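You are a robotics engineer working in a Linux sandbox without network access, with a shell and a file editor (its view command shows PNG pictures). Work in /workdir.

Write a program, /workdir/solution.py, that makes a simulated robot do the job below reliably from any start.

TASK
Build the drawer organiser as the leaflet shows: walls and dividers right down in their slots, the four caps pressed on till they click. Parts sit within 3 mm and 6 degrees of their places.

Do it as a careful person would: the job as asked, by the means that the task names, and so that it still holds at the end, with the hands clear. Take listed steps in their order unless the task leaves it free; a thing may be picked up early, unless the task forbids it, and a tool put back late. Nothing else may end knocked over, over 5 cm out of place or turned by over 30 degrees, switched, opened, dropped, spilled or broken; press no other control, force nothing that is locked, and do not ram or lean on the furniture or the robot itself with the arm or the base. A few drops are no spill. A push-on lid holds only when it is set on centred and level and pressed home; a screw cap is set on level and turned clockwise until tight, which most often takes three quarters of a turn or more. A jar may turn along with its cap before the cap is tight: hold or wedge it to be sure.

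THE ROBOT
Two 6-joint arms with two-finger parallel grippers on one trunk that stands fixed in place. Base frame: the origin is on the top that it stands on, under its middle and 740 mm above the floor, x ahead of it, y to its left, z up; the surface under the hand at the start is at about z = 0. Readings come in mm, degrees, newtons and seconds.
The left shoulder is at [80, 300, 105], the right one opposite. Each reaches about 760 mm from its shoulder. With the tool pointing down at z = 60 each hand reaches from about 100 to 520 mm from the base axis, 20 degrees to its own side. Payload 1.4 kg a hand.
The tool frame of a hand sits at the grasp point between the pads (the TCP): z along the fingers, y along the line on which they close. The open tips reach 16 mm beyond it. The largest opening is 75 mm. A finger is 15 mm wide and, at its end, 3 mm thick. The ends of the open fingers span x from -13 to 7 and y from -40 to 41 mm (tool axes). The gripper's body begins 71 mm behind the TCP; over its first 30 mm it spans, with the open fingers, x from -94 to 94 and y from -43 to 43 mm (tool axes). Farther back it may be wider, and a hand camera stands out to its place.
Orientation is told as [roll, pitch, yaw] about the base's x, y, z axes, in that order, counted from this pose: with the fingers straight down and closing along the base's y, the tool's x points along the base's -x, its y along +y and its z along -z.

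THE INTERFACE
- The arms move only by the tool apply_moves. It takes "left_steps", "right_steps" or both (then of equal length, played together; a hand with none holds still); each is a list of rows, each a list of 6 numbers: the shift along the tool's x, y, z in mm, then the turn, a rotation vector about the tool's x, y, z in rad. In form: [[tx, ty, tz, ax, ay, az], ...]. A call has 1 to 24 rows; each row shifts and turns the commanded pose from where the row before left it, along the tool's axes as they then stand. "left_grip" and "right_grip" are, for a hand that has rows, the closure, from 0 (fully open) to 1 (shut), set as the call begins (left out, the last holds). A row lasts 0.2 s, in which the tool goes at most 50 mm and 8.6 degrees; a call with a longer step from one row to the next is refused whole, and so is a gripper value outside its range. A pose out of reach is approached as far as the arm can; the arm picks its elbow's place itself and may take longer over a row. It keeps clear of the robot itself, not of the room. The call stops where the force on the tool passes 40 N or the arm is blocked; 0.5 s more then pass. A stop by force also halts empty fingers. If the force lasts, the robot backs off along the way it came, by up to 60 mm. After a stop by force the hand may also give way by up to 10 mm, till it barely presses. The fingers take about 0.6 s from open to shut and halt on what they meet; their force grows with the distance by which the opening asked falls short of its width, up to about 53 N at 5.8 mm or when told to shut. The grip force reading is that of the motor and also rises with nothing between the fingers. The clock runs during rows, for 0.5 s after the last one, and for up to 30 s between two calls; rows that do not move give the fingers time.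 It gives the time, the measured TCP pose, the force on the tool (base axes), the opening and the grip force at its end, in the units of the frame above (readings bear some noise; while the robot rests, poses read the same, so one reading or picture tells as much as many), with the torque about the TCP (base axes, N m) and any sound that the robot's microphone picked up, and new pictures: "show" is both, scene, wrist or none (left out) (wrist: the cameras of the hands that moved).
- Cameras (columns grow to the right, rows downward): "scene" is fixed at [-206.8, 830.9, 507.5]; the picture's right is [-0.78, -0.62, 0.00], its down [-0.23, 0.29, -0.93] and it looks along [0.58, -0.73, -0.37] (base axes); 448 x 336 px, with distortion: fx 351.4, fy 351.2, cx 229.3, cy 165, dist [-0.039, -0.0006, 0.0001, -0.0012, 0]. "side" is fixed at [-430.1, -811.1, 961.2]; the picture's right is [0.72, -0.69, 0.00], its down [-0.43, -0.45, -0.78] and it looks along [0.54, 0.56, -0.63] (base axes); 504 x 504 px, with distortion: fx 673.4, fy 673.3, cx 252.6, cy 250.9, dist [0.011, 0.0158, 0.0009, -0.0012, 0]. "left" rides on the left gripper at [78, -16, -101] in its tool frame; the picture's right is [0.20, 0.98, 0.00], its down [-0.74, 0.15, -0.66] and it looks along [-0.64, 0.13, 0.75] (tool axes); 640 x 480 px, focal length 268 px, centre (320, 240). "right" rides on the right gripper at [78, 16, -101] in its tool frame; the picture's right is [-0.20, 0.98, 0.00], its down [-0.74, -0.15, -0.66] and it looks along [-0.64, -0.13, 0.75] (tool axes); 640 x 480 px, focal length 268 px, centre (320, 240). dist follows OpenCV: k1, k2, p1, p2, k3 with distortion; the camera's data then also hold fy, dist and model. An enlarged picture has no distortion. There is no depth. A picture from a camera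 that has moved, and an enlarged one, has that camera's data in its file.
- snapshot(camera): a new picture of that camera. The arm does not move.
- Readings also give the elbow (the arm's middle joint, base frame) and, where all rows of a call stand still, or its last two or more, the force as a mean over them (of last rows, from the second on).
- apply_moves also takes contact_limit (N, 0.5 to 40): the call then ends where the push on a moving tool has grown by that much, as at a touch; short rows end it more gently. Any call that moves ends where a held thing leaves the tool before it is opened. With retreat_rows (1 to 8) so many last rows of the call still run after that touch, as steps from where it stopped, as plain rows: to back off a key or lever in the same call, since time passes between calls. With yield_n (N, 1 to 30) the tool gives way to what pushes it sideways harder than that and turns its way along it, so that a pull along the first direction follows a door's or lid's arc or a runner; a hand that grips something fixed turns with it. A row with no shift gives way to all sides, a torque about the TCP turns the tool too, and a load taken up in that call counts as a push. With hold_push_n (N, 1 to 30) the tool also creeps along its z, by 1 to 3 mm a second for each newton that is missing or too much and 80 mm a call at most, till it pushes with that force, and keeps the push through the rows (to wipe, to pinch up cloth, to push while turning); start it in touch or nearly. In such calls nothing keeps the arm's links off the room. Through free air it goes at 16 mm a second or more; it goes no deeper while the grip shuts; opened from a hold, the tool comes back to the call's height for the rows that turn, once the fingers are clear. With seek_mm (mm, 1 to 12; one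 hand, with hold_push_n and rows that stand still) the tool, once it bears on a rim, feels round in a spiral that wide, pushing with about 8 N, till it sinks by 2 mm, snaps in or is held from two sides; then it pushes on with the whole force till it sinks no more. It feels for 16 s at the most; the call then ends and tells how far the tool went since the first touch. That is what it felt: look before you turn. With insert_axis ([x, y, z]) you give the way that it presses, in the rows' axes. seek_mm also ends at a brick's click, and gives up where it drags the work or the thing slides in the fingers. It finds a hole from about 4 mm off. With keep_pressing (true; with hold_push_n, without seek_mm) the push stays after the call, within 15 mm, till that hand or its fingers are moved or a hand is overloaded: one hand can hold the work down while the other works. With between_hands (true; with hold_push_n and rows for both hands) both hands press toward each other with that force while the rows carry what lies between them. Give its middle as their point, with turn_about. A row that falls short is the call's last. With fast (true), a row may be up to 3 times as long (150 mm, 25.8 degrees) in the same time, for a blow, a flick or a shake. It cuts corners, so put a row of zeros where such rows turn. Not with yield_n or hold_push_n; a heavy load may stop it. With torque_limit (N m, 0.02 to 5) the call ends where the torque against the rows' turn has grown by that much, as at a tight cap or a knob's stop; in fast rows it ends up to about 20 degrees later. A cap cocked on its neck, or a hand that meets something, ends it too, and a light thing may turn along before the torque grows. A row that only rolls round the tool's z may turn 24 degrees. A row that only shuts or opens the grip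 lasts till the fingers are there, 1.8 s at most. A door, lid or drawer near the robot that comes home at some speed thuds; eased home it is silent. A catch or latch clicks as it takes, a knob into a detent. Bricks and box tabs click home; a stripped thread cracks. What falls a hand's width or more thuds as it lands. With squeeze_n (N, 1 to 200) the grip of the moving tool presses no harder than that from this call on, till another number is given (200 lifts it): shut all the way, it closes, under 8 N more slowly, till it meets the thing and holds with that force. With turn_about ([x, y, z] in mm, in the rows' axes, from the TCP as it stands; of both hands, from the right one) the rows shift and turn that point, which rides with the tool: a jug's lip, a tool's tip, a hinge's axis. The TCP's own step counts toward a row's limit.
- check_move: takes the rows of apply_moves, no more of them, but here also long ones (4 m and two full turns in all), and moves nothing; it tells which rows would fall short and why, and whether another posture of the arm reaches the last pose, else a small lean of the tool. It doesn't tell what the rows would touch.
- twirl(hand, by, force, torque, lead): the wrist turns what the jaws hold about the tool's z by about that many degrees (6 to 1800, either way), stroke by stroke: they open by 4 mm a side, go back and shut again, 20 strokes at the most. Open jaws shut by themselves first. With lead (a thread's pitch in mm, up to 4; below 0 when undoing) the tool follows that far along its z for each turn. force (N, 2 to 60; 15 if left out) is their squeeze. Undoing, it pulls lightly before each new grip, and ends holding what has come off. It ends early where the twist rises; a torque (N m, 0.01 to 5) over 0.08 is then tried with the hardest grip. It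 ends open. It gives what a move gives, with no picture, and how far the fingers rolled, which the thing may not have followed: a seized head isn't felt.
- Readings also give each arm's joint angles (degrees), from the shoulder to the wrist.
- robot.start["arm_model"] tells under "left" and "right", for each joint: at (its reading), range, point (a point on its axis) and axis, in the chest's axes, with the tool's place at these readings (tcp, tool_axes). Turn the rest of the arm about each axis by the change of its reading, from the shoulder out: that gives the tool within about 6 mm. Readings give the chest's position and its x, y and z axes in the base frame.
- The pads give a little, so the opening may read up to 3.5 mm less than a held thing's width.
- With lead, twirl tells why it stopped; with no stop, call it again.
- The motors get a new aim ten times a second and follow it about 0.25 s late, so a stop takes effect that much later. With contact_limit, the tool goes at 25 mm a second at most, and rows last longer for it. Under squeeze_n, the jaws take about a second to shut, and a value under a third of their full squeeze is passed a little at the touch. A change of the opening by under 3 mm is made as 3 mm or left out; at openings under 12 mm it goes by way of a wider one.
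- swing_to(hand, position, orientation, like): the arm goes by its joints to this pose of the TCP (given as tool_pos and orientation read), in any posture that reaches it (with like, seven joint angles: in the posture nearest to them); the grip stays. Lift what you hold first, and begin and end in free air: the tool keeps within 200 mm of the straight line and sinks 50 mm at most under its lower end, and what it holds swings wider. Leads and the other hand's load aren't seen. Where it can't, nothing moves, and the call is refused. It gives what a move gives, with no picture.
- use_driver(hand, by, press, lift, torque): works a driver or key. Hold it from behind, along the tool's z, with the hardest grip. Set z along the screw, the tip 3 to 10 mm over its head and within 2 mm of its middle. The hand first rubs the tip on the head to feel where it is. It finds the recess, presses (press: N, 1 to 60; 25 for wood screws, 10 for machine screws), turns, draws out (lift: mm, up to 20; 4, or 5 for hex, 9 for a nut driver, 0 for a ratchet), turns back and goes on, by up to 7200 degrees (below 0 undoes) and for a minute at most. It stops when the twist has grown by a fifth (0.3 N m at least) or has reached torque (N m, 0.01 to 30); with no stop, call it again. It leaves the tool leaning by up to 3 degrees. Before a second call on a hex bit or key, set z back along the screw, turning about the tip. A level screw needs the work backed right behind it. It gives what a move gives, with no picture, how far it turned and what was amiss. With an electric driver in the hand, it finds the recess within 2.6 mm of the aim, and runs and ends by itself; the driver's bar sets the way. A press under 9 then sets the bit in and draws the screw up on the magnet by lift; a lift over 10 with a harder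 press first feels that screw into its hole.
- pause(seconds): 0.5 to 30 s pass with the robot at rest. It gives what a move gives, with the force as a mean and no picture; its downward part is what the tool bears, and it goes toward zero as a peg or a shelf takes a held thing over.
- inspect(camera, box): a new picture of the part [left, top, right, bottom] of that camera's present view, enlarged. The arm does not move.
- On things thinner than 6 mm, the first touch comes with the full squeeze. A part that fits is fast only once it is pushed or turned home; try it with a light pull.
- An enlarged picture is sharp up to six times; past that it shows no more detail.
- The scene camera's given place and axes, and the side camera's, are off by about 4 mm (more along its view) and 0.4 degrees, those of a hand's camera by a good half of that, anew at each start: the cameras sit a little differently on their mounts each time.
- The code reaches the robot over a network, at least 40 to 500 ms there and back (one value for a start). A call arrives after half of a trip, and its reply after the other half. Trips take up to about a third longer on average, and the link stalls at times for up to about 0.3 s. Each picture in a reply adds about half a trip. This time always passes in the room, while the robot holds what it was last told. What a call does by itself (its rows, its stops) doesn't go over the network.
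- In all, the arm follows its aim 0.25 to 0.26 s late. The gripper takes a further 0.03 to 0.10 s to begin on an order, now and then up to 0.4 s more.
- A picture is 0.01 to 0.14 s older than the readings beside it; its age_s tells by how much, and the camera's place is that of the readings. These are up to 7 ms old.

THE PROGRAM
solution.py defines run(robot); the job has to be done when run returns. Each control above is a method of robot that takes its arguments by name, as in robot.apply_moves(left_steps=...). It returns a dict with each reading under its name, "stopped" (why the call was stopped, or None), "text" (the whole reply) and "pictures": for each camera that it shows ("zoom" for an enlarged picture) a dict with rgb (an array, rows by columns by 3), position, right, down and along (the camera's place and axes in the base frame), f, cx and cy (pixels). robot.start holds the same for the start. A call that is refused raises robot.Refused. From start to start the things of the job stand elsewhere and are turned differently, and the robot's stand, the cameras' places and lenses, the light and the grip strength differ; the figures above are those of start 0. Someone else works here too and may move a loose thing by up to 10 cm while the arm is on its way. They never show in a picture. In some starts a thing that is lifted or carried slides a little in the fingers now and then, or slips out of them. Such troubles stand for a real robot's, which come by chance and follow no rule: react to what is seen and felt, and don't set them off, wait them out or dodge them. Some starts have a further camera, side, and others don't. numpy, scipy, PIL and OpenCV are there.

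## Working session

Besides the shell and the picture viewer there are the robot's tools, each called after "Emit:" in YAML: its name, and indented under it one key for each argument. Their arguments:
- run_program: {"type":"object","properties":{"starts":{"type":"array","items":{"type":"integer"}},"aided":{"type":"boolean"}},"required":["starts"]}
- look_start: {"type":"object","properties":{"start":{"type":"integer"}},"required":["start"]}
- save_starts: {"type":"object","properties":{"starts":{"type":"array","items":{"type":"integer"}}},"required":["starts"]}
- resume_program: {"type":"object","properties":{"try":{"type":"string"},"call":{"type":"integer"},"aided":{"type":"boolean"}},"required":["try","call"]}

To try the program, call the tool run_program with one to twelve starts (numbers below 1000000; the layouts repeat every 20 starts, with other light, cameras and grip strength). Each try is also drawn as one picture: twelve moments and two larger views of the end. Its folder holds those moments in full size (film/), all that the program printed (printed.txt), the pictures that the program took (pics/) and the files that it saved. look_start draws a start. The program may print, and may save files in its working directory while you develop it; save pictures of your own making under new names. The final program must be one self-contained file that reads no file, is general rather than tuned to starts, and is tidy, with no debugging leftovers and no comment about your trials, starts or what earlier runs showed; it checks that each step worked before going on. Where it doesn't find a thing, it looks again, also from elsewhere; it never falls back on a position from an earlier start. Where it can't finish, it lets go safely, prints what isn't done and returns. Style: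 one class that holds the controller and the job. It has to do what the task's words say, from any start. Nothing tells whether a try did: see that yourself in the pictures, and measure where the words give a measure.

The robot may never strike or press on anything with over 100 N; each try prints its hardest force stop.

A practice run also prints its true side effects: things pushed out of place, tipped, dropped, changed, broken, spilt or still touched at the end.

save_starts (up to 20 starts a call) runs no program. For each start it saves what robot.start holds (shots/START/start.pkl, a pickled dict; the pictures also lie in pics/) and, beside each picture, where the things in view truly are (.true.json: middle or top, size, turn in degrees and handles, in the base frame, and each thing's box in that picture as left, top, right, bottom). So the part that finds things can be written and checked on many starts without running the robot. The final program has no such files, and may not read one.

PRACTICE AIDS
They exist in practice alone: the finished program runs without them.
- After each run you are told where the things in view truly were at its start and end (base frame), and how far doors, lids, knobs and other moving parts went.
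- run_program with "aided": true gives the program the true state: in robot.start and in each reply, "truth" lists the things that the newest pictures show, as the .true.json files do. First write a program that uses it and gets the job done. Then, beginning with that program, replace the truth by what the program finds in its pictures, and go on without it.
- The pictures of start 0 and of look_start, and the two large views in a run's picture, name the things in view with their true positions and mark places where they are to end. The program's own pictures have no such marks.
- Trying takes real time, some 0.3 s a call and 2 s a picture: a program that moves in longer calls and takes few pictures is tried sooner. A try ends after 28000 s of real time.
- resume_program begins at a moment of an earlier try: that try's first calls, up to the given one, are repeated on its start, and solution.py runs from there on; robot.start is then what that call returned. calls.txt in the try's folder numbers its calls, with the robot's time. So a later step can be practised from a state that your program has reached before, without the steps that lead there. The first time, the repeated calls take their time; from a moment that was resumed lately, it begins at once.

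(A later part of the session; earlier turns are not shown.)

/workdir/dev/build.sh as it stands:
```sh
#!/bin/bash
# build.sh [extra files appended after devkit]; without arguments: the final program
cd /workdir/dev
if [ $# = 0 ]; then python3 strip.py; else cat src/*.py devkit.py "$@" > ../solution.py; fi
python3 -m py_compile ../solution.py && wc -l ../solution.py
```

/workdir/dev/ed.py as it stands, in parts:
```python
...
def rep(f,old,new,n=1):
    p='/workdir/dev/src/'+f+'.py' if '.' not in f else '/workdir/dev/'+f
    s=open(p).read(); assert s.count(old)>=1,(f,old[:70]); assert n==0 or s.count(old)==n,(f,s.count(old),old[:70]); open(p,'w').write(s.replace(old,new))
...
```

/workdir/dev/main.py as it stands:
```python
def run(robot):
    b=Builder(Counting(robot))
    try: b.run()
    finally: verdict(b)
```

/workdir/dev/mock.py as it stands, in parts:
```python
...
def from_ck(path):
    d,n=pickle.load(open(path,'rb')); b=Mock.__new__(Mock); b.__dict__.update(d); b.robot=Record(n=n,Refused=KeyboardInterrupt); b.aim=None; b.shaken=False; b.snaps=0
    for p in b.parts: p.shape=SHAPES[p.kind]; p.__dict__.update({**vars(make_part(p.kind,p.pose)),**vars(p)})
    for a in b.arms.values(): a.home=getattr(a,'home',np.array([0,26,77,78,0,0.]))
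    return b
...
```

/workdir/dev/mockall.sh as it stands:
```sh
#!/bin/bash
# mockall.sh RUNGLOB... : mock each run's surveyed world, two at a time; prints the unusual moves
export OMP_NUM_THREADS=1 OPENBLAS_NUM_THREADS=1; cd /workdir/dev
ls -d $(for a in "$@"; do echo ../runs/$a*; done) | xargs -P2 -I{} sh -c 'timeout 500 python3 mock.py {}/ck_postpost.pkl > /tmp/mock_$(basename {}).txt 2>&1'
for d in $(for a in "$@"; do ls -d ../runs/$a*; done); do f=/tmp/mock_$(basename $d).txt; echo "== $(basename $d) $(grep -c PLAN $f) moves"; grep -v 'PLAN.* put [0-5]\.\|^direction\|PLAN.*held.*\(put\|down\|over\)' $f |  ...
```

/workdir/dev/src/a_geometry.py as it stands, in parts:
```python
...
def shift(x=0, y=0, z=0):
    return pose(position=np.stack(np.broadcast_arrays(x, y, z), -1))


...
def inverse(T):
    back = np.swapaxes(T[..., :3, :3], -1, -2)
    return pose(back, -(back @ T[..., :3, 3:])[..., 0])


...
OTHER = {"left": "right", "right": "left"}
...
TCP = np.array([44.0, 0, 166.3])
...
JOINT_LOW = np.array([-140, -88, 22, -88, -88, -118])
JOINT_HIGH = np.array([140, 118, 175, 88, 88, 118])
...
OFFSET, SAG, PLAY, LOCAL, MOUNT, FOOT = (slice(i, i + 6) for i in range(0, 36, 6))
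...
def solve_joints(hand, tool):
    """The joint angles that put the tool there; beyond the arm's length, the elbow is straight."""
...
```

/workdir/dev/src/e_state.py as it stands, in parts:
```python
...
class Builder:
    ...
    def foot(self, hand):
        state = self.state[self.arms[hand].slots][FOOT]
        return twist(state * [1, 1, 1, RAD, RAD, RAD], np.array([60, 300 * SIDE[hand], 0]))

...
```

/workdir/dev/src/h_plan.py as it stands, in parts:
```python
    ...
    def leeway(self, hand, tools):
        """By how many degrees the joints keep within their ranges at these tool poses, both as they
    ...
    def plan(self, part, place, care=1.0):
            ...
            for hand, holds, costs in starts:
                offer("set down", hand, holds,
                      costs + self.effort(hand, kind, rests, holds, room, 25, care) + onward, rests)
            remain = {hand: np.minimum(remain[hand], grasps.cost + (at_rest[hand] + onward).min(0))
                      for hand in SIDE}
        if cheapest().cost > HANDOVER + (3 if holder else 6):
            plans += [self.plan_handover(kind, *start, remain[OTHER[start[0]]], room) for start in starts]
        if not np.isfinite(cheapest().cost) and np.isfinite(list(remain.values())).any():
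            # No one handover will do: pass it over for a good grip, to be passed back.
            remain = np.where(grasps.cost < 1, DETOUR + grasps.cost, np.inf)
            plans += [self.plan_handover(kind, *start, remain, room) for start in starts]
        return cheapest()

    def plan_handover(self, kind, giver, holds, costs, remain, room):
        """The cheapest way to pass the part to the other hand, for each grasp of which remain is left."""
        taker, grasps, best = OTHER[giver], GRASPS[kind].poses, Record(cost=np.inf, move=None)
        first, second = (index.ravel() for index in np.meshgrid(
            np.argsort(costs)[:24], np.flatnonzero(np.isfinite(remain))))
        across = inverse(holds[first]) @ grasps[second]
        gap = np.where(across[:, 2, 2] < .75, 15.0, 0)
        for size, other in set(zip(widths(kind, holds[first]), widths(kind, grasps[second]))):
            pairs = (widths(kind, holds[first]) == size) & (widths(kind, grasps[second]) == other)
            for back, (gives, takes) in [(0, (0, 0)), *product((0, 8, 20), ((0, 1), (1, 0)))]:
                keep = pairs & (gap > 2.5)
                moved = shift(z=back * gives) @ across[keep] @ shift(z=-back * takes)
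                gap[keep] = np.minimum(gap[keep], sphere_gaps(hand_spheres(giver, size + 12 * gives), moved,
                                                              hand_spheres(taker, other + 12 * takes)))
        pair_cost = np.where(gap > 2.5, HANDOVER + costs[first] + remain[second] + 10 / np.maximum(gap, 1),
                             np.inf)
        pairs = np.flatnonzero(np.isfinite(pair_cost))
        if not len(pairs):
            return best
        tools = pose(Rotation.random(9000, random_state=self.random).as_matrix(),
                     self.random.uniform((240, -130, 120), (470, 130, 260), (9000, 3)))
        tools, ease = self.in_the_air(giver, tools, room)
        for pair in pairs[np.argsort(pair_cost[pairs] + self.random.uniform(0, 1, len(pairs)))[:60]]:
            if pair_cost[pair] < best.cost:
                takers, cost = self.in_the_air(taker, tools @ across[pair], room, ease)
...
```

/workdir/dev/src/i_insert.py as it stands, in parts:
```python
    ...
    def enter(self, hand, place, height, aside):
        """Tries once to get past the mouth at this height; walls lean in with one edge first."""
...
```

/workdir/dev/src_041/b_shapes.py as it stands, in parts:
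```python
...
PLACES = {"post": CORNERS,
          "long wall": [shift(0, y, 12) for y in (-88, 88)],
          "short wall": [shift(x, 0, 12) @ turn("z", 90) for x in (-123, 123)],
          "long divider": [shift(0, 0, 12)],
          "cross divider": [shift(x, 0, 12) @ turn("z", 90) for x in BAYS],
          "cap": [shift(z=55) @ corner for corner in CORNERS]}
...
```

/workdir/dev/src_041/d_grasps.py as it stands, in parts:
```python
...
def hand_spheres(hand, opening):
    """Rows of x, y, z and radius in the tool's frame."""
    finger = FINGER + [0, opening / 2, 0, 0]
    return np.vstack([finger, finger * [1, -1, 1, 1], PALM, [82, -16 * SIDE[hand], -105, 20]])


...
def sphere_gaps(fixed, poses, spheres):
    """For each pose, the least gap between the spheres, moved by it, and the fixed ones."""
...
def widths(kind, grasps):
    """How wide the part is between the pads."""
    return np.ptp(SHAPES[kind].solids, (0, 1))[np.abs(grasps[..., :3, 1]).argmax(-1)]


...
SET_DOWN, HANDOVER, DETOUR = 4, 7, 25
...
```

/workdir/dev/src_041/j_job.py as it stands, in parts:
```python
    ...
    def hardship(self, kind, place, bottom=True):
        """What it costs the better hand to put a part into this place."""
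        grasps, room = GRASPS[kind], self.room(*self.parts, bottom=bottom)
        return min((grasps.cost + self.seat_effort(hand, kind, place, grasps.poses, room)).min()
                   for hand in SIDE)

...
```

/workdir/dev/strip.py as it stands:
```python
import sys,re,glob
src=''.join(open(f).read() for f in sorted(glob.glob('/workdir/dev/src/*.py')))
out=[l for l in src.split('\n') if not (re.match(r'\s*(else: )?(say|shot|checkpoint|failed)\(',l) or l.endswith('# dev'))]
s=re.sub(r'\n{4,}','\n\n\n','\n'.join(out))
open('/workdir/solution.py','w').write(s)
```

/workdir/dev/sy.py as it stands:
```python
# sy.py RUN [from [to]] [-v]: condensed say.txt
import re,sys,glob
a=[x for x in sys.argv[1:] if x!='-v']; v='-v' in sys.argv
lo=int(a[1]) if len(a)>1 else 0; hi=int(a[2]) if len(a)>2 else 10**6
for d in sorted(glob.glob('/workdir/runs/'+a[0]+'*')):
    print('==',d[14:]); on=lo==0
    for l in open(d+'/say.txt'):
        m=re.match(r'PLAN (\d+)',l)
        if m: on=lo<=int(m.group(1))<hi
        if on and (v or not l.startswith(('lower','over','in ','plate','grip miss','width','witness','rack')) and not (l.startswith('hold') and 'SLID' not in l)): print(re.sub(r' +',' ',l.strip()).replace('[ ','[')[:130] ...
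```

```bash
cd /workdir/dev; N=8 timeout 570 ./mockall.sh 041_start220 041_start224 041_start227 041_start229 038_start180 037_start172 037_start171 038_start195
```

```text
== 041_start220 33 moves
PLAN 426 cap loose [449. 288. 19.] -> [123. -88.] left put 7.01 cpu 15
PLAN 469 cap loose [499. 158. 12.] -> [-123. 88.] left hand over 16.10 cpu 22
The organiser is built.
== 041_start224 37 moves
PLAN 196 post loose [350. 245. 19.] -> [-123. 88.] left set down 6.39 cpu 15
PLAN 245 post loose [374. 22. 22.] -> [123. -88.] left hand over 11.08 cpu 30
PLAN 507 cap loose [414. 181. 19.] -> [123. 88.] left set down 9.07 cpu 42
The organiser is built.
== 041_start227 38 moves
ASIDE 142 cap [525.5 194.8 8.2] inf cpu 1
NUDGE 18.09 [-22.1 2.4 0. ] 32.25 32.58 32.45 cpu 2
ASIDE 147 cap [503.2 197.2 8.2] 2.33 cpu 2
PLAN 160 post loose [399. 321. 19.] -> [-123. -88.] left put 6.17 cpu 11
PLAN 228 long wall loose [287. 352. 9.] -> [0. -88.] left hand over 15.05 cpu 16
PLAN 298 short wall loose [332. -209. 9.] -> [123. 0.] right hand over 34.56 cpu 19
The organiser is built.
== 041_start229 37 moves
PLAN 196 post loose [395. 230. 21.] -> [123. 88.] left set down 6.42 cpu 11
PLAN 242 post loose [461. 95. 12.] -> [-123. -88.] left hand over 11.01 cpu 22
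PLAN 445 cap loose [460. 292. 20.] -> [123. 88.] left set down 8.86 cpu 32
The organiser is built.
== 038_start180 37 moves
PLAN 390 cap loose [447. 293. 18.] -> [123. -88.] left set down 9.04 cpu 15
PLAN 428 cap loose [448. 231. 17.] -> [-123. -88.] left set down 9.14 cpu 26
PLAN 467 cap loose [497. 164. 11.] -> [-123. 88.] left hand over 16.35 cpu 32
The organiser is built.
== 037_start172 34 moves
PLAN 252 post loose [343. 335. 28.] -> [-123. -88.] left set down 8.90 cpu 12
NUDGE 18.09 [-42.6 -25.9 0. ] 59.87 58.37 59.80 cpu 26
The organiser is built.
== 037_start171 34 moves
PLAN 254 post loose [369. 219. 21.] -> [-123. 88.] left hand over 15.12 cpu 8
PLAN 281 post loose [366. 276. 25.] -> [123. 88.] left hand over 13.49 cpu 13
The organiser is built.
== 038_start195 32 moves
PLAN 419 cap loose [485. 285. 20.] -> [123. -88.] left put 6.68 cpu 12
The organiser is built.
```

```bash
cd /workdir/dev; export OMP_NUM_THREADS=1 OPENBLAS_NUM_THREADS=1; grep "PLAN.*wall\|NUDGE\|direction" /tmp/mock_041_start227.txt | cut -c1-120; echo; grep "PLAN.*wall\|NUDGE\|direction" ../runs/041_start227/say.txt | cut -c1-120; cat > /tmp/q.py <<'E'
from mock import *
for d in sorted(glob.glob('/workdir/runs/03[78]_*')+glob.glob('/workdir/runs/041_*'),key=lambda d:int(d[-3:])%20):
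    b=from_ck(d+'/ck_postpost.pkl'); out=[]
    for new in (0,1):
        if not new: b.leeway=lambda hand,tools:(lambda j:np.minimum(j-JOINT_LOW,JOINT_HIGH-j).min(-1))(solve_joints(hand, inverse(b.foot(hand)) @ tools)-b.state[b.arms[hand].slots][OFFSET])
        else: del b.leeway
        out.append(np.array([max(b.hardship(k,p,False) for p in PLACES[k]) for k in ('post','long wall','short wall','long divider','cross divider','cap')]).round(1))
    print(d[-3:],b.state[-3:].round(0),*out)
E
cp /tmp/q.py q.py; python3 q.py
```

```text
direction [7.9 7.3] cpu 1
NUDGE 18.09 [-22.1   2.4   0. ] 32.25 32.58 32.45 cpu 2
PLAN 228 long wall loose [287. 352.   9.] -> [  0. -88.] left hand over 15.05  cpu 16
PLAN 236 long wall held [287. 352.   9.] -> [  0. -88.] left hand over 14.56  cpu 16
PLAN 248 long wall held [360.  88. 142.] -> [  0. -88.] right put 3.94  cpu 17
PLAN 260 short wall loose [ 323. -162.    8.] -> [-123.    0.] right put 1.69  cpu 17
PLAN 267 short wall held [ 323. -162.    8.] -> [-123.    0.] right put 1.03  cpu 17
PLAN 279 long wall loose [241. 352.   9.] -> [ 0. 88.] left put 1.67  cpu 18
PLAN 287 long wall held [241. 352.   9.] -> [ 0. 88.] left put 1.08  cpu 18
PLAN 298 short wall loose [ 332. -209.    9.] -> [123.   0.] right hand over 34.56  cpu 19
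PLAN 306 short wall held [ 332. -209.    9.] -> [123.   0.] right hand over 34.08  cpu 20
PLAN 320 short wall held [316.  86. 126.] -> [123.   0.] left hand over 33.80  cpu 20
PLAN 331 short wall held [ 278. -104.  108.] -> [123.   0.] right hand over 33.92  cpu 21
PLAN 345 short wall held [298.  12. 106.] -> [123.   0.] left hand over 33.85  cpu 21
PLAN 356 short wall held [393.  59. 167.] -> [123.   0.] right hand over 14.31  cpu 22
PLAN 370 short wall held [467.  79. 135.] -> [123.   0.] left put 6.40  cpu 22

direction [7.  7.5]
PLAN 276 long wall loose [287. 352.   9.] -> [  0. -88.] left hand over 15.06 t12 cpu44 mb407
PLAN 284 long wall held [287. 352.   9.] -> [  0. -88.] left hand over 14.25 t12 cpu45 mb407
PLAN 302 long wall held [386.  71. 115.] -> [  0. -88.] right put 4.37 t13 cpu46 mb407
PLAN 374 short wall loose [ 323. -162.    8.] -> [-123.    0.] right put 1.67 t17 cpu49 mb407
PLAN 381 short wall held [ 323. -162.    9.] -> [-123.    0.] right put 1.01 t17 cpu50 mb407
PLAN 396 long wall loose [241. 352.   9.] -> [ 0. 88.] left put 1.64 t18 cpu50 mb407
PLAN 408 long wall held [242. 354.   9.] -> [ 0. 88.] left put 1.05 t18 cpu50 mb407
PLAN 428 short wall loose [ 332. -209.    9.] -> [123.   0.] right put 6.85 t19 cpu51 mb407
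PLAN 436 short wall held [ 331. -210.   10.] -> [123.   0.] right put 4.08 t20 cpu51 mb407
180 [290. -62. 360.] [0.9 0.9 1.2 0.9 0.9 1. ] [0.9 0.9 1.2 0.9 0.9 1.1]
160 [289. -64. 360.] [0.9 0.9 1.2 0.9 0.9 1. ] [0.9 0.9 1.2 0.9 0.9 1.1]
220 [289. -66. 359.] [0.9 0.9 1.2 0.9 0.9 1. ] [0.9 0.9 1.3 0.9 1.  1.1]
161 [348.  27. 544.] [1.  1.  1.6 1.1 1.3 1.3] [1.  1.  1.7 1.1 1.3 1.3]
181 [348.  27. 544.] [1.  1.  1.6 1.1 1.3 1.3] [1.  1.  1.7 1.1 1.3 1.3]
221 [348.  27. 544.] [1.  1.  1.6 1.1 1.3 1.3] [1.  1.  1.7 1.1 1.3 1.3]
182 [324.  47. 451.] [0.9 1.3 1.  1.  1.1 1. ] [0.9 1.3 1.  1.  1.1 1. ]
222 [323.  46. 451.] [0.9 1.3 1.  1.  1.1 1. ] [0.9 1.3 1.  1.  1.1 1. ]
183 [356. -50. 270.] [0.9 1.5 1.  1.1 1.1 1.1] [0.9 1.5 1.  1.1 1.1 1.1]
163 [355. -50. 270.] [0.9 1.5 1.  1.1 1.1 1.1] [0.9 1.5 1.  1.1 1.1 1.1]
223 [356. -51. 270.] [0.9 1.5 1.  1.1 1.1 1.1] [0.9 1.5 1.  1.1 1.1 1.1]
184 [ 360. -161.  538.] [1.  0.9 1.3 0.8 1.  1.2] [1.  1.  1.4 0.9 1.  1.3]
224 [ 360. -162.  538.] [1.  1.  1.3 0.8 1.  1.2] [1.  1.  1.4 0.9 1.  1.3]
185 [395.  24. 545.] [1.3 1.  2.1 1.1 1.5 1.4] [1.3 1.  2.1 1.1 1.5 1.4]
225 [395.  24. 545.] [1.3 1.  2.1 1.1 1.5 1.4] [1.3 1.  2.1 1.2 1.5 1.4]
186 [ 358. -168.  543.] [1.  1.  1.8 0.9 1.2 1.2] [1.  1.  1.8 0.9 1.3 1.2]
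226 [ 358. -169.  543.] [1.  1.  1.8 0.9 1.2 1.2] [1.  1.  1.8 0.9 1.3 1.2]
187 [430.  52. 448.] [1.1 2.1 1.1 1.4 1.2 1.3] [1.3 2.4 1.1 1.5 1.2 1.4]
227 [430.  52. 448.] [1.1 2.2 1.1 1.4 1.2 1.3] [1.3 2.4 1.1 1.5 1.2 1.4]
168 [ 375. -149.  549.] [1.  1.  2.7 0.9 1.6 1.3] [1.  1.  2.7 1.  1.6 1.3]
228 [ 375. -150.  549.] [1.  1.  2.7 0.9 1.6 1.3] [1.  1.  2.7 0.9 1.6 1.3]
169 [320. -58. 269.] [0.8 1.3 0.9 1.  1.  1. ] [0.8 1.3 0.9 1.1 1.1 1. ]
229 [320. -58. 269.] [0.8 1.3 0.9 1.  1.  1. ] [0.8 1.3 0.9 1.1 1.1 1. ]
170 [ 331. -111.  550.] [1.  1.  1.4 0.9 1.1 1.2] [1.  1.  1.5 0.9 1.1 1.2]
171 [313.   2. 444.] [0.8 1.2 0.9 1.  1.  1. ] [0.8 1.2 0.9 1.  1.1 1. ]
172 [268. -23. 367.] [1.1 0.9 1.1 0.9 1.  1.1] [1.1 0.9 1.2 0.9 1.  1.1]
195 [339. -24. 353.] [1.  1.  1.6 1.2 1.2 1.3] [1.  1.1 1.6 1.2 1.2 1.3]
176 [347.  -6. 455.] [0.9 1.5 1.1 1.1 1.1 1.1] [0.9 1.5 1.1 1.1 1.1 1.1]
197 [413.  48. 536.] [1.3 1.1 2.6 1.1 1.7 1.6] [1.4 1.1 2.8 1.1 1.7 1.8]
179 [402.  59. 532.] [1.3 1.2 2.5 1.  1.8 1.5] [1.3 1.2 2.5 1.  1.8 1.5]
```

```bash
cd /workdir/dev; grep -n "SET_DOWN\b.*=\|HANDOVER.*=\|DETOUR.*=\|PATIENCE.*=" src/d_grasps.py; grep -h "PLAN" ../runs/03[78]_*/say.txt ../runs/041_*/say.txt | awk '{for(i=1;i<=NF;i++) if($i ~ /^t[0-9]+$/) c=$(i-1); if (c>22) print}' | cut -c1-110 | head -30; sed -n 1,146p src/d_grasps.py | grep -n "" | sed -n 60,146p
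```

```text
166:SET_DOWN, HANDOVER, DETOUR = 4, 7, 25
169:PATIENCE = 24
PLAN 390 long wall held [273. 260.   8.] -> [  0. -88.] left hand over 34.28 t17 cpu36 mb407
PLAN 577 post held [ 415. -142.   12.] -> [123. -88.] right hand over 34.08 t32 cpu77 mb420
PLAN 310 short wall loose [ 296. -315.    9.] -> [-123.    0.] right hand over 34.58 t13 cpu40 mb410
PLAN 317 short wall held [ 298. -316.    9.] -> [-123.    0.] right hand over 33.90 t13 cpu41 mb410
PLAN 333 short wall held [364.  35. 121.] -> [-123.    0.] left hand over 33.86 t14 cpu42 mb410
PLAN 824 cap loose [489.  58.  10.] -> [123.  88.] left hand over 36.97 t37 cpu82 mb410
PLAN 834 cap held [489.  60.   9.] -> [123.  88.] left hand over 35.63 t37 cpu85 mb410
PLAN 1224 cap loose [338.  14.   9.] -> [123.  88.] right hand over 33.80 t57 cpu151 mb401
PLAN 267 short wall held [ 337. -243.    8.] -> [123.   0.] right hand over 33.99 t9 cpu32 mb414
PLAN 666 long divider loose [370. 170.  17.] -> [0. 0.] left hand over 34.84 t29 cpu82 mb455
PLAN 672 long divider held [370. 170.  17.] -> [0. 0.] left hand over 34.14 t29 cpu83 mb455
PLAN 670 cap loose [490. 305.  17.] -> [123.  88.] left hand over 42.05 t25 cpu71 mb405
PLAN 678 cap held [490. 305.  18.] -> [123.  88.] left hand over 36.35 t26 cpu73 mb405
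PLAN 850 cap loose [520. 235.   9.] -> [123. -88.] left hand over 26.81 t32 cpu89 mb404
PLAN 500 long wall held [299. 156.   9.] -> [ 0. 88.] right hand over 33.97 t21 cpu67 mb400
PLAN 312 short wall loose [ 297. -316.    9.] -> [-123.    0.] right hand over 34.59 t12 cpu45 mb410
PLAN 320 short wall held [ 297. -317.    9.] -> [-123.    0.] right hand over 33.94 t12 cpu46 mb410
PLAN 332 short wall held [384.  39. 115.] -> [-123.    0.] left hand over 33.84 t13 cpu47 mb410
PLAN 787 cap loose [490.  58.  10.] -> [123.  88.] left hand over 37.19 t31 cpu91 mb410
PLAN 799 cap held [489.  59.  10.] -> [123.  88.] left hand over 35.53 t31 cpu95 mb410
60:    for frame, half in zip(room.frames, room.halves):
61:        out |= blocked(carry(frame, eyes), carry(frame, targets), np.array([[-half, half]]))
62:    return out
63:
64:
65:def sphere_gaps(fixed, poses, spheres):
66:    """For each pose, the least gap between the spheres, moved by it, and the fixed ones."""
67:    fixed, spheres, gaps = np.float32(fixed), np.float32(spheres), [np.zeros(0)]
68:    for first in range(0, len(poses), 200):
69:        centres = carry(np.float32(poses[first:first + 200]), spheres[:, :3])
70:        squares = ((centres ** 2).sum(-1)[..., None] + (fixed[:, :3] ** 2).sum(-1)
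71:                   - 2 * centres @ fixed[:, :3].T)
72:        gaps.append((np.sqrt(np.abs(squares)) - spheres[:, 3:] - fixed[:, 3]).min((1, 2)))
73:    return np.concatenate(gaps)
74:
75:
76:def behind_spheres(spheres, eyes, targets):
77:    """Whether one of the spheres lies between each eye and its target."""
78:    ways, centres = np.float32(eyes - targets), np.float32(spheres[:, :3] - targets[:, None])
79:    along = np.einsum("etk,tsk->ets", ways / norm(ways)[..., None], centres)
80:    return ((along > 0) & (along < norm(ways)[..., None])
81:            & ((centres ** 2).sum(-1) - along ** 2 < spheres[:, 3] ** 2)).any(-1)
82:
83:
84:def widths(kind, grasps):
85:    """How wide the part is between the pads."""
86:    return np.ptp(SHAPES[kind].solids, (0, 1))[np.abs(grasps[..., :3, 1]).argmax(-1)]
87:
88:
89:def grasp_family(kind, frames, spots, tilts, wanted):
90:    """Tool poses in the part's frame that close along the y of the frames, on spots of their x
91:    and z, with the cost of each grip; wanted is the pad area that holds well."""
92:    shape = SHAPES[kind]
93:    poses = np.array([frame @ shift(x, 0, z) @ turn("y", tilt) @ DOWN @ shift(z=-11)
94:                      for (x, z), frame, tilt in product(spots, frames, tilts)])
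95:    boxes, inner = shape.solids if kind in SMALL else shape.boxes, widths(kind, poses[0]) / 2 - 2
96:    pads = np.array([carry(poses, PAD + [0, side * inner, 0])[:, :, None] for side in (-1, 1)])
97:    area = PAD_CELL * ((pads > boxes[:, 0]) & (pads < boxes[:, 1])).all(-1).any(-1).sum(-1).min(0)
98:    palm = clearance(make_room([(shape, EYE)]), poses, hand_spheres("left", 0)[2 * len(FINGER):], False)
99:    lever = norm((carry(poses, np.array([[0, 0, 5]]))[:, 0] - shape.middle)[:, :2])
100:    keep = (area > .5 * wanted) & (palm > 6)
101:    return poses[keep], (3 * np.maximum(0, 1 - area / wanted) + (lever / 70) ** 2)[keep]
102:
103:
104:def make_grasps(kind):
105:    """Posts and caps are taken by their sides or their ends; panels by their faces or their edges."""
106:    if kind in SMALL:
107:        heights, wanted = ((12, 22, 32, 42), 230) if kind == "post" else (np.arange(0, 10, 1.5), 110)
108:        ends = shift(*SHAPES[kind].middle) @ turn("x", (-90, 90))
109:        families = [(turn("z", (0, 90, 180, 270)), product([0], heights), range(-180, 180, 10), wanted),
110:                    (ends, [(0, 0), (3, 0), (-3, 0), (0, 3), (0, -3)], range(-180, 180, 15), .75 * wanted)]
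111:    else:
112:        along, sides = np.arange(-105, 106, 15), turn("z", (0, 180))
113:        along = along[np.abs(along) < SHAPES[kind].radius - 15]
114:        flat = [shift(z=27.5) @ turn("x", over) @ side for over in (-90, 90) for side in sides]
115:        families = [(sides, product(along, (28, 38)), range(-60, 61, 10), 280),
116:                    (sides, product(along[::2], [17]), range(140, 221, 20), 280),
117:                    (flat, product(along[np.abs(along) < 65], (1.5, 3.5, 5, 6.5)), range(-45, 46, 15), 70)]
118:    poses, costs = zip(*(grasp_family(kind, *family) for family in families))
119:    return Record(poses=np.vstack(poses), cost=np.concatenate(costs))
120:
121:
122:def way_out(tools):
123:    """The steepest direction in which open fingers can slide off what lies between them."""
124:    way = [0, 0, 1] - tools[..., 2, 1, None] * tools[..., :3, 1] - .01 * tools[..., :3, 2]
125:    return way / norm(way)[..., None]
126:
127:
128:def squared(hold, shape):
129:    """The hold once the pads have turned the part flat against them and centred it."""
130:    face = hold[:3, np.abs(hold[1, :3]).argmax()]
131:    middle = middle_of(shape, hold)
132:    return twist(np.r_[0, -middle[1], 0, np.cross(face * np.sign(face[1]), [0, 1, 0])], middle) @ hold
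133:
134:
135:def apart(shape, A, B):
136:    """The farthest that a point of the shape lies apart in two poses."""
137:    return norm(carry(A, shape.points) - carry(B, shape.points)).max(-1)
138:
139:
140:GRASPS = {kind: make_grasps(kind) for kind in PLACES}
141:
142:
143:# The robot's own feet and its camera mast.
144:ROBOT = block_shape(*([(15, y - 40, 0), (105, y + 40, 150)] for y in (-300, 300)),
145:                    *([(15, y - 105, 0), (105, y + 105, 10)] for y in (-300, 300)),
146:                    [(-60, -60, 0), (90, 60, 130)], [(-60, -40, 0), (50, 40, 400)])
```

```bash
cd /workdir/dev; export OMP_NUM_THREADS=1 OPENBLAS_NUM_THREADS=1; python3 - <<'E'
from ed import rep
rep('src/h_plan.py','''        first, second = (index.ravel() for index in np.meshgrid(
            np.argsort(costs)[:24], np.flatnonzero(np.isfinite(remain))))
        across = inverse(holds[first]) @ grasps[second]
        gap = np.where(across[:, 2, 2] < .75, 15.0, 0)
        for size, other in set(zip(widths(kind, holds[first]), widths(kind, grasps[second]))):
            pairs = (widths(kind, holds[first]) == size) & (widths(kind, grasps[second]) == other)
            for back, (gives, takes) in [(0, (0, 0)), *product((0, 8, 20), ((0, 1), (1, 0)))]:
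                keep = pairs & (gap > 2.5)
                moved = shift(z=back * gives) @ across[keep] @ shift(z=-back * takes)
                gap[keep] = np.minimum(gap[keep], sphere_gaps(hand_spheres(giver, size + 12 * gives), moved,
                                                              hand_spheres(taker, other + 12 * takes)))
        pair_cost = np.where(gap > 2.5, HANDOVER + costs[first] + remain[second] + 10 / np.maximum(gap, 1),
                             np.inf)
''','''        first, second = (index.ravel() for index in np.meshgrid(
            shortlist(costs), np.flatnonzero(np.isfinite(remain))))
        across = inverse(holds[first]) @ grasps[second]
        pair_cost = costs[first] + passing_costs(kind, giver, holds[first], grasps[second]) + remain[second]
''')
rep('src/h_plan.py','''            # No one handover will do: pass it over for a good grip, to be passed back.
            remain = np.where(grasps.cost < 1, DETOUR + grasps.cost, np.inf)
            plans += [self.plan_handover(kind, *start, remain, room) for start in starts]
''','''            # No one handover will do: pass it over for a good grip, to be passed back.
            good = np.flatnonzero(grasps.cost < 1)
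            for hand, holds, costs in starts:
                onward = np.full(len(grasps.cost), np.inf)
                onward[good] = DETOUR
                for last in shortlist(remain[hand]):
                    back = passing_costs(kind, OTHER[hand], grasps.poses[good], grasps.poses[last])
                    onward[good] = np.minimum(onward[good], back + remain[hand][last])
                plans.append(self.plan_handover(kind, hand, holds, costs, grasps.cost + onward, room))
''')
rep('src/d_grasps.py','''def apart(shape, A, B):''','''def passing_costs(kind, giver, holds, grasps):
    """What it costs to pass a part from each of the giver's holds to the grasp paired with it."""
    holds, grasps = np.broadcast_arrays(holds, grasps)
    across, sizes, others = inverse(holds) @ grasps, widths(kind, holds), widths(kind, grasps)
    gap = np.where(across[:, 2, 2] < .75, 15.0, 0)
    for size, other in set(zip(sizes, others)):
        for back, (gives, takes) in [(0, (0, 0)), *product((0, 8, 20), ((0, 1), (1, 0)))]:
            keep = (sizes == size) & (others == other) & (gap > 2.5)
            moved = shift(z=back * gives) @ across[keep] @ shift(z=-back * takes)
            gap[keep] = np.minimum(gap[keep], sphere_gaps(hand_spheres(giver, size + 12 * gives), moved,
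                                                          hand_spheres(OTHER[giver], other + 12 * takes)))
    return np.where(gap > 2.5, HANDOVER + 10 / np.maximum(gap, 1), np.inf)


def shortlist(costs):
    """The indices of the lowest costs, and of a spread of the other finite ones."""
    order = np.argsort(costs)[:np.isfinite(costs).sum()]
    return np.r_[order[:16], order[16::len(order) // 24 + 1]]


def apart(shape, A, B):''')
E
N=12 timeout 570 ./mockall.sh 041_start227 041_start228 037_start168 038_start187
```

```text
== 041_start227 34 moves
ASIDE 142 cap [525.5 194.8 8.2] inf cpu 1
NUDGE 18.09 [-22.1 2.4 0. ] 32.25 32.58 32.45 cpu 2
ASIDE 147 cap [503.2 197.2 8.2] 2.33 cpu 2
PLAN 160 post loose [399. 321. 19.] -> [-123. -88.] left put 6.17 cpu 12
PLAN 228 long wall loose [287. 352. 9.] -> [0. -88.] left hand over 13.81 cpu 17
PLAN 297 short wall loose [332. -209. 9.] -> [123. 0.] right hand over 13.19 cpu 19
The organiser is built.
== 041_start228 39 moves
PLAN 189 post loose [407. 298. 21.] -> [123. 88.] left set down 6.53 cpu 10
PLAN 221 short wall loose [294. -364. 9.] -> [-123. 0.] right hand over 14.77 cpu 13
PLAN 402 cap loose [472. 173. 20.] -> [-123. 88.] left set down 9.27 cpu 28
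PLAN 465 cap loose [490. 58. 10.] -> [123. 88.] left hand over 23.88 cpu 47
The organiser is built.
== 037_start168 39 moves
PLAN 193 post loose [405. 298. 21.] -> [123. 88.] left set down 6.50 cpu 8
PLAN 225 short wall loose [294. -363. 9.] -> [-123. 0.] right hand over 14.78 cpu 11
PLAN 411 cap loose [502. 298. 20.] -> [-123. 88.] left set down 8.63 cpu 30
PLAN 475 cap loose [489. 58. 10.] -> [123. 88.] left hand over 24.06 cpu 41
The organiser is built.
== 038_start187 36 moves
ASIDE 196 cap [525.2 194.7 7.8] 1.65 cpu 1
PLAN 210 post loose [398. 321. 19.] -> [-123. -88.] left put 6.06 cpu 10
PLAN 276 long wall loose [240. 353. 9.] -> [0. -88.] left hand over 13.49 cpu 13
PLAN 345 short wall loose [332. -208. 9.] -> [123. 0.] right hand over 13.27 cpu 17
PLAN 482 cap loose [463. 320. 18.] -> [123. -88.] left set down 9.90 cpu 28
The organiser is built.
```

```bash
cd /workdir/dev; N=6 timeout 575 ./mockall.sh 037_start160 037_start161 041_start222 041_start223 041_start225 041_start226 037_start170 037_start176 038_start197 037_start179 036_start153 036_start154 036_start158
```

```text
== 037_start160 35 moves
PLAN 410 cap loose [448. 230. 18.] -> [123. -88.] left set down 8.93 cpu 13
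PLAN 473 cap loose [498. 162. 13.] -> [-123. 88.] left hand over 15.92 cpu 20
The organiser is built.
== 037_start161 32 moves
The organiser is built.
== 041_start222 34 moves
PLAN 178 post loose [381. 187. 25.] -> [-123. -88.] right set down 8.93 cpu 3
PLAN 525 cap loose [494. 304. 20.] -> [123. 88.] left put 7.54 cpu 22
The organiser is built.
== 041_start223 34 moves
ASIDE 145 cap [435.2 105.6 9.4] 1.15 cpu 2
PLAN 171 post loose [386. 164. 20.] -> [123. 88.] left set down 6.39 cpu 10
The organiser is built.
== 041_start225 33 moves
NUDGE 18.09 [-0.2 -90. 0. ] 100.00 98.29 99.87 cpu 16
PLAN 481 cap loose [526. 193. 16.] -> [123. -88.] left hand over 15.43 cpu 20
The organiser is built.
== 041_start226 37 moves
PLAN 165 post loose [410. 247. 20.] -> [-123. 88.] left set down 6.70 cpu 10
PLAN 197 post loose [436. -2. 13.] -> [123. 88.] left hand over 11.29 cpu 19
PLAN 224 post loose [375. 114. 22.] -> [123. -88.] left hand over 17.45 cpu 23
PLAN 424 cap loose [531. 41. 17.] -> [-123. 88.] left hand over 15.98 cpu 36
The organiser is built.
== 037_start170 41 moves
PLAN 246 post loose [382. 293. 22.] -> [123. -88.] left hand over 13.78 cpu 16
PLAN 441 cap loose [470. 171. 19.] -> [-123. 88.] left set down 9.63 cpu 26
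PLAN 480 cap loose [378. 236. 24.] -> [123. 88.] left hand over 15.50 cpu 34
NUDGE 18.09 [-8.2 89.6 0. ] 101.00 99.42 101.05 cpu 39
PLAN 524 cap loose [518. 360. 9.] -> [123. -88.] left hand over 16.45 cpu 42
The organiser is built.
== 037_start176 34 moves
PLAN 198 post loose [455. 158. 13.] -> [123. 88.] left hand over 12.47 cpu 15
PLAN 229 post loose [387. 260. 22.] -> [-123. 88.] left hand over 15.81 cpu 20
The organiser is built.
== 038_start197 35 moves
PLAN 198 post loose [389. 199. 13.] -> [123. 88.] left set down 8.67 cpu 15
PLAN 233 post loose [439. 458. 32.] -> [123. -88.] left hand over 11.20 cpu 20
PLAN 262 short wall loose [322. -165. 7.] -> [-123. 0.] right put 6.08 cpu 23
NUDGE 18.09 [-60.3 -22.3 0. ] 74.26 72.00 72.62 cpu 34
The organiser is built.
== 037_start179 38 moves
PLAN 240 post loose [589. 225. 11.] -> [-123. 88.] left set down 8.79 cpu 11
PLAN 271 post loose [420. 267. 27.] -> [-123. -88.] right set down 9.68 cpu 21
PLAN 304 post loose [456. 221. 14.] -> [123. 88.] left hand over 11.15 cpu 32
PLAN 335 post loose [409. 458. 28.] -> [123. -88.] left hand over 16.47 cpu 37
Stopped: no progress after many tries
Not done: cap
== 036_start153 32 moves
PLAN 219 short wall loose [286. -217. 9.] -> [-123. 0.] left put 7.11 cpu 6
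PLAN 383 cap loose [437. 170. 18.] -> [-123. 88.] left put 6.74 cpu 12
The organiser is built.
== 036_start154 32 moves
NUDGE 168.11 [-38.3 21.7 0. ] 56.00 54.00 54.75 cpu 3
ASIDE 167 cap [434.6 18.2 9.6] 0.96 cpu 3
PLAN 432 cap loose [469. 135. 20.] -> [-123. 88.] right put 6.77 cpu 21
PLAN 479 cap loose [468. 197. 19.] -> [123. 88.] left put 6.15 cpu 23
The organiser is built.
== 036_start158 36 moves
PLAN 215 post loose [427. 155. 14.] -> [123. -88.] left hand over 12.87 cpu 14
PLAN 438 cap loose [443. 344. 19.] -> [-123. 88.] left set down 9.88 cpu 25
PLAN 480 cap loose [518. 302. 17.] -> [123. -88.] left hand over 15.72 cpu 36
The organiser is built.
```

```bash
cd /workdir/dev; export OMP_NUM_THREADS=1 OPENBLAS_NUM_THREADS=1; tail -14 /tmp/mock_037_start179.txt | cut -c1-130; python3 sy.py 037_start179 | grep -i "cap\|nudge" | cut -c1-120 | head -40; cat top.py | head -20
```

```text
PLAN 483 cross divider loose [ 330. -239.    9.] -> [-70.2   0. ] right put 2.73  cpu 45
PLAN 491 cross divider held [ 330. -239.    9.] -> [-70.2   0. ] right put 1.62  cpu 45
PLAN 508 cross divider loose [ 336. -286.    9.] -> [-16.   0.] right put 2.48  cpu 45
PLAN 515 cross divider held [ 336. -286.    9.] -> [-16.   0.] right put 1.37  cpu 45
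PLAN 530 cross divider loose [ 341. -334.    9.] -> [45.8  0. ] right put 2.19  cpu 45
PLAN 537 cross divider held [ 341. -334.    9.] -> [45.8  0. ] right put 1.25  cpu 46
PLAN 553 cap loose [463. 395.  20.] -> [-123.   88.] left put 5.92  cpu 46
PLAN 561 cap held [463. 395.  20.] -> [-123.   88.] left put 2.82  cpu 46
PLAN 578 cap loose [466. 271.  19.] -> [-123.  -88.] left put 4.83  cpu 47
PLAN 586 cap held [466. 271.  19.] -> [-123.  -88.] left put 1.87  cpu 47
PLAN 602 cap loose [464. 333.  20.] -> [123.  88.] left put 4.15  cpu 48
PLAN 609 cap held [464. 333.  20.] -> [123.  88.] left put 1.79  cpu 49
Stopped: no progress after many tries
Not done: cap
examine cap [465.7 271.2 19.6] q 0.77 mg 123.78 col 0.88 tilt 1.00
examine cap [283.7 -149.6 15. ] q 0.18 mg 4.94 col 0.31 tilt 92.41
examine cap [348.4 -132. 23.2] q 0.27 mg 1.82 col 0.34 tilt 70.20
examine cap [463.9 332.9 20.4] q 0.64 mg 85.99 col 0.68 tilt 0.81
examine cap [462.8 394.7 20.7] q 0.76 mg 118.90 col 0.90 tilt 1.53
examine cap [357.4 -138.8 12.5] q 0.22 mg 1.24 col 0.31 tilt 83.44
examine cap [247.3 -160.6 23.7] q 0.18 mg 4.70 col 0.31 tilt 90.03
examine cap [277.2 -156. 25.5] q 0.20 mg 1.84 col 0.31 tilt 104.71
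examine cap [386.1 -131.5 15.6] q 0.09 mg 1.43 col 0.32 tilt 50.07
examine cap [321.6 -135.9 15.5] q 0.21 mg 2.88 col 0.60 tilt 108.38
examine cap [465.7 456.3 18.8] q 0.65 mg 12.19 col 0.55 tilt 86.54
checkpoint capcap 790 t33 cpu104 mb400
PLAN 790 cap loose [463. 395. 20.] -> [-123. 88.] left put 5.64 t33 cpu105 mb400
sight cap left q 0.79 53 [0.9 0.8 -2.1 1.8 0.3 0.1]
PLAN 801 cap held [464. 396. 18.] -> [-123. 88.] left put 2.34 t34 cpu105 mb400
PLAN 839 cap loose [466. 271. 19.] -> [-123. -88.] left put 4.81 t35 cpu107 mb400
sight cap left q 0.96 50 [0.6 -1.2 -0.9 1.1 0. 0.2]
PLAN 849 cap held [466. 270. 19.] -> [-123. -88.] left put 1.91 t35 cpu107 mb400
examine cap [463.4 456. 18.9] q 0.71 mg 86.61 col 0.77 tilt 1.83
PLAN 883 cap loose [463. 456. 19.] -> [123. 88.] left put 3.95 t37 cpu110 mb400
sight cap left q 0.87 50 [-1.1 -0.1 1.4 -0. 1.9 1. ]
PLAN 895 cap held [462. 456. 20.] -> [123. 88.] left put 1.32 t37 cpu110 mb400
examine cap [464.9 331.4 18.1] q 0.86 mg 123.49 col 0.87 tilt 2.25
PLAN 928 cap loose [465. 331. 18.] -> [123. -88.] left put 3.57 t38 cpu113 mb400
sight cap left q 0.60 40 [-1.7 -0.1 -0.9 -0.2 3.6 -1.8]
PLAN 935 cap held [463. 331. 17.] -> [123. -88.] left put 1.35 t39 cpu114 mb400
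seat cap 0.71 0.74 59 [0.7]
seat cap 0.67 0.71 54 [0.2]
seat cap 0.59 0.63 92 [-0.2]
seat cap 0.00 0.00 0 [0.]
seat cap 0.62 0.72 109 [-0.1]
# top view of a builder's world
from mock import *
def top(b,k=1.0,extra=()):
    W,H=int(1300*k),int(750*k); img=np.full((H,W,3),255,np.uint8)
    def px(p): return np.int32(np.c_[(650-p[:,1])*k,(780-p[:,0])*k])
    pieces=[(b.assembly,b.bottom(),(200,100,0)),(ROBOT,EYE,(0,0,0))]+[(s,T,(0,120,120)) for s,T in b.racks]+[(s,T,(160,160,160)) for s,T in b.fixtures]+[(p.shape,p.pose,(0,0,220) if p.kind=='cap' else (0,130,0)) for p in b.parts if p.state=='loose']+list(extra)
    for s,T,c in pieces:
        for box in s.solids: cv2.polylines(img,[cv2.convexHull(px(carry(T,corners_of(box))))],True,c,1)
    return img
if __name__=='__main__': cv2.imwrite('m.png',top(from_ck(sys.argv[1])))
```

```bash
cd /workdir/dev; ./build.sh && python3 lint.py; ./build.sh main.py
```

```text
2401 ../solution.py
unused globals {'_', 'run', 'make_grasps'}
unused attrs {None, '__init__'}
unknown self attrs set()
2507 ../solution.py
```

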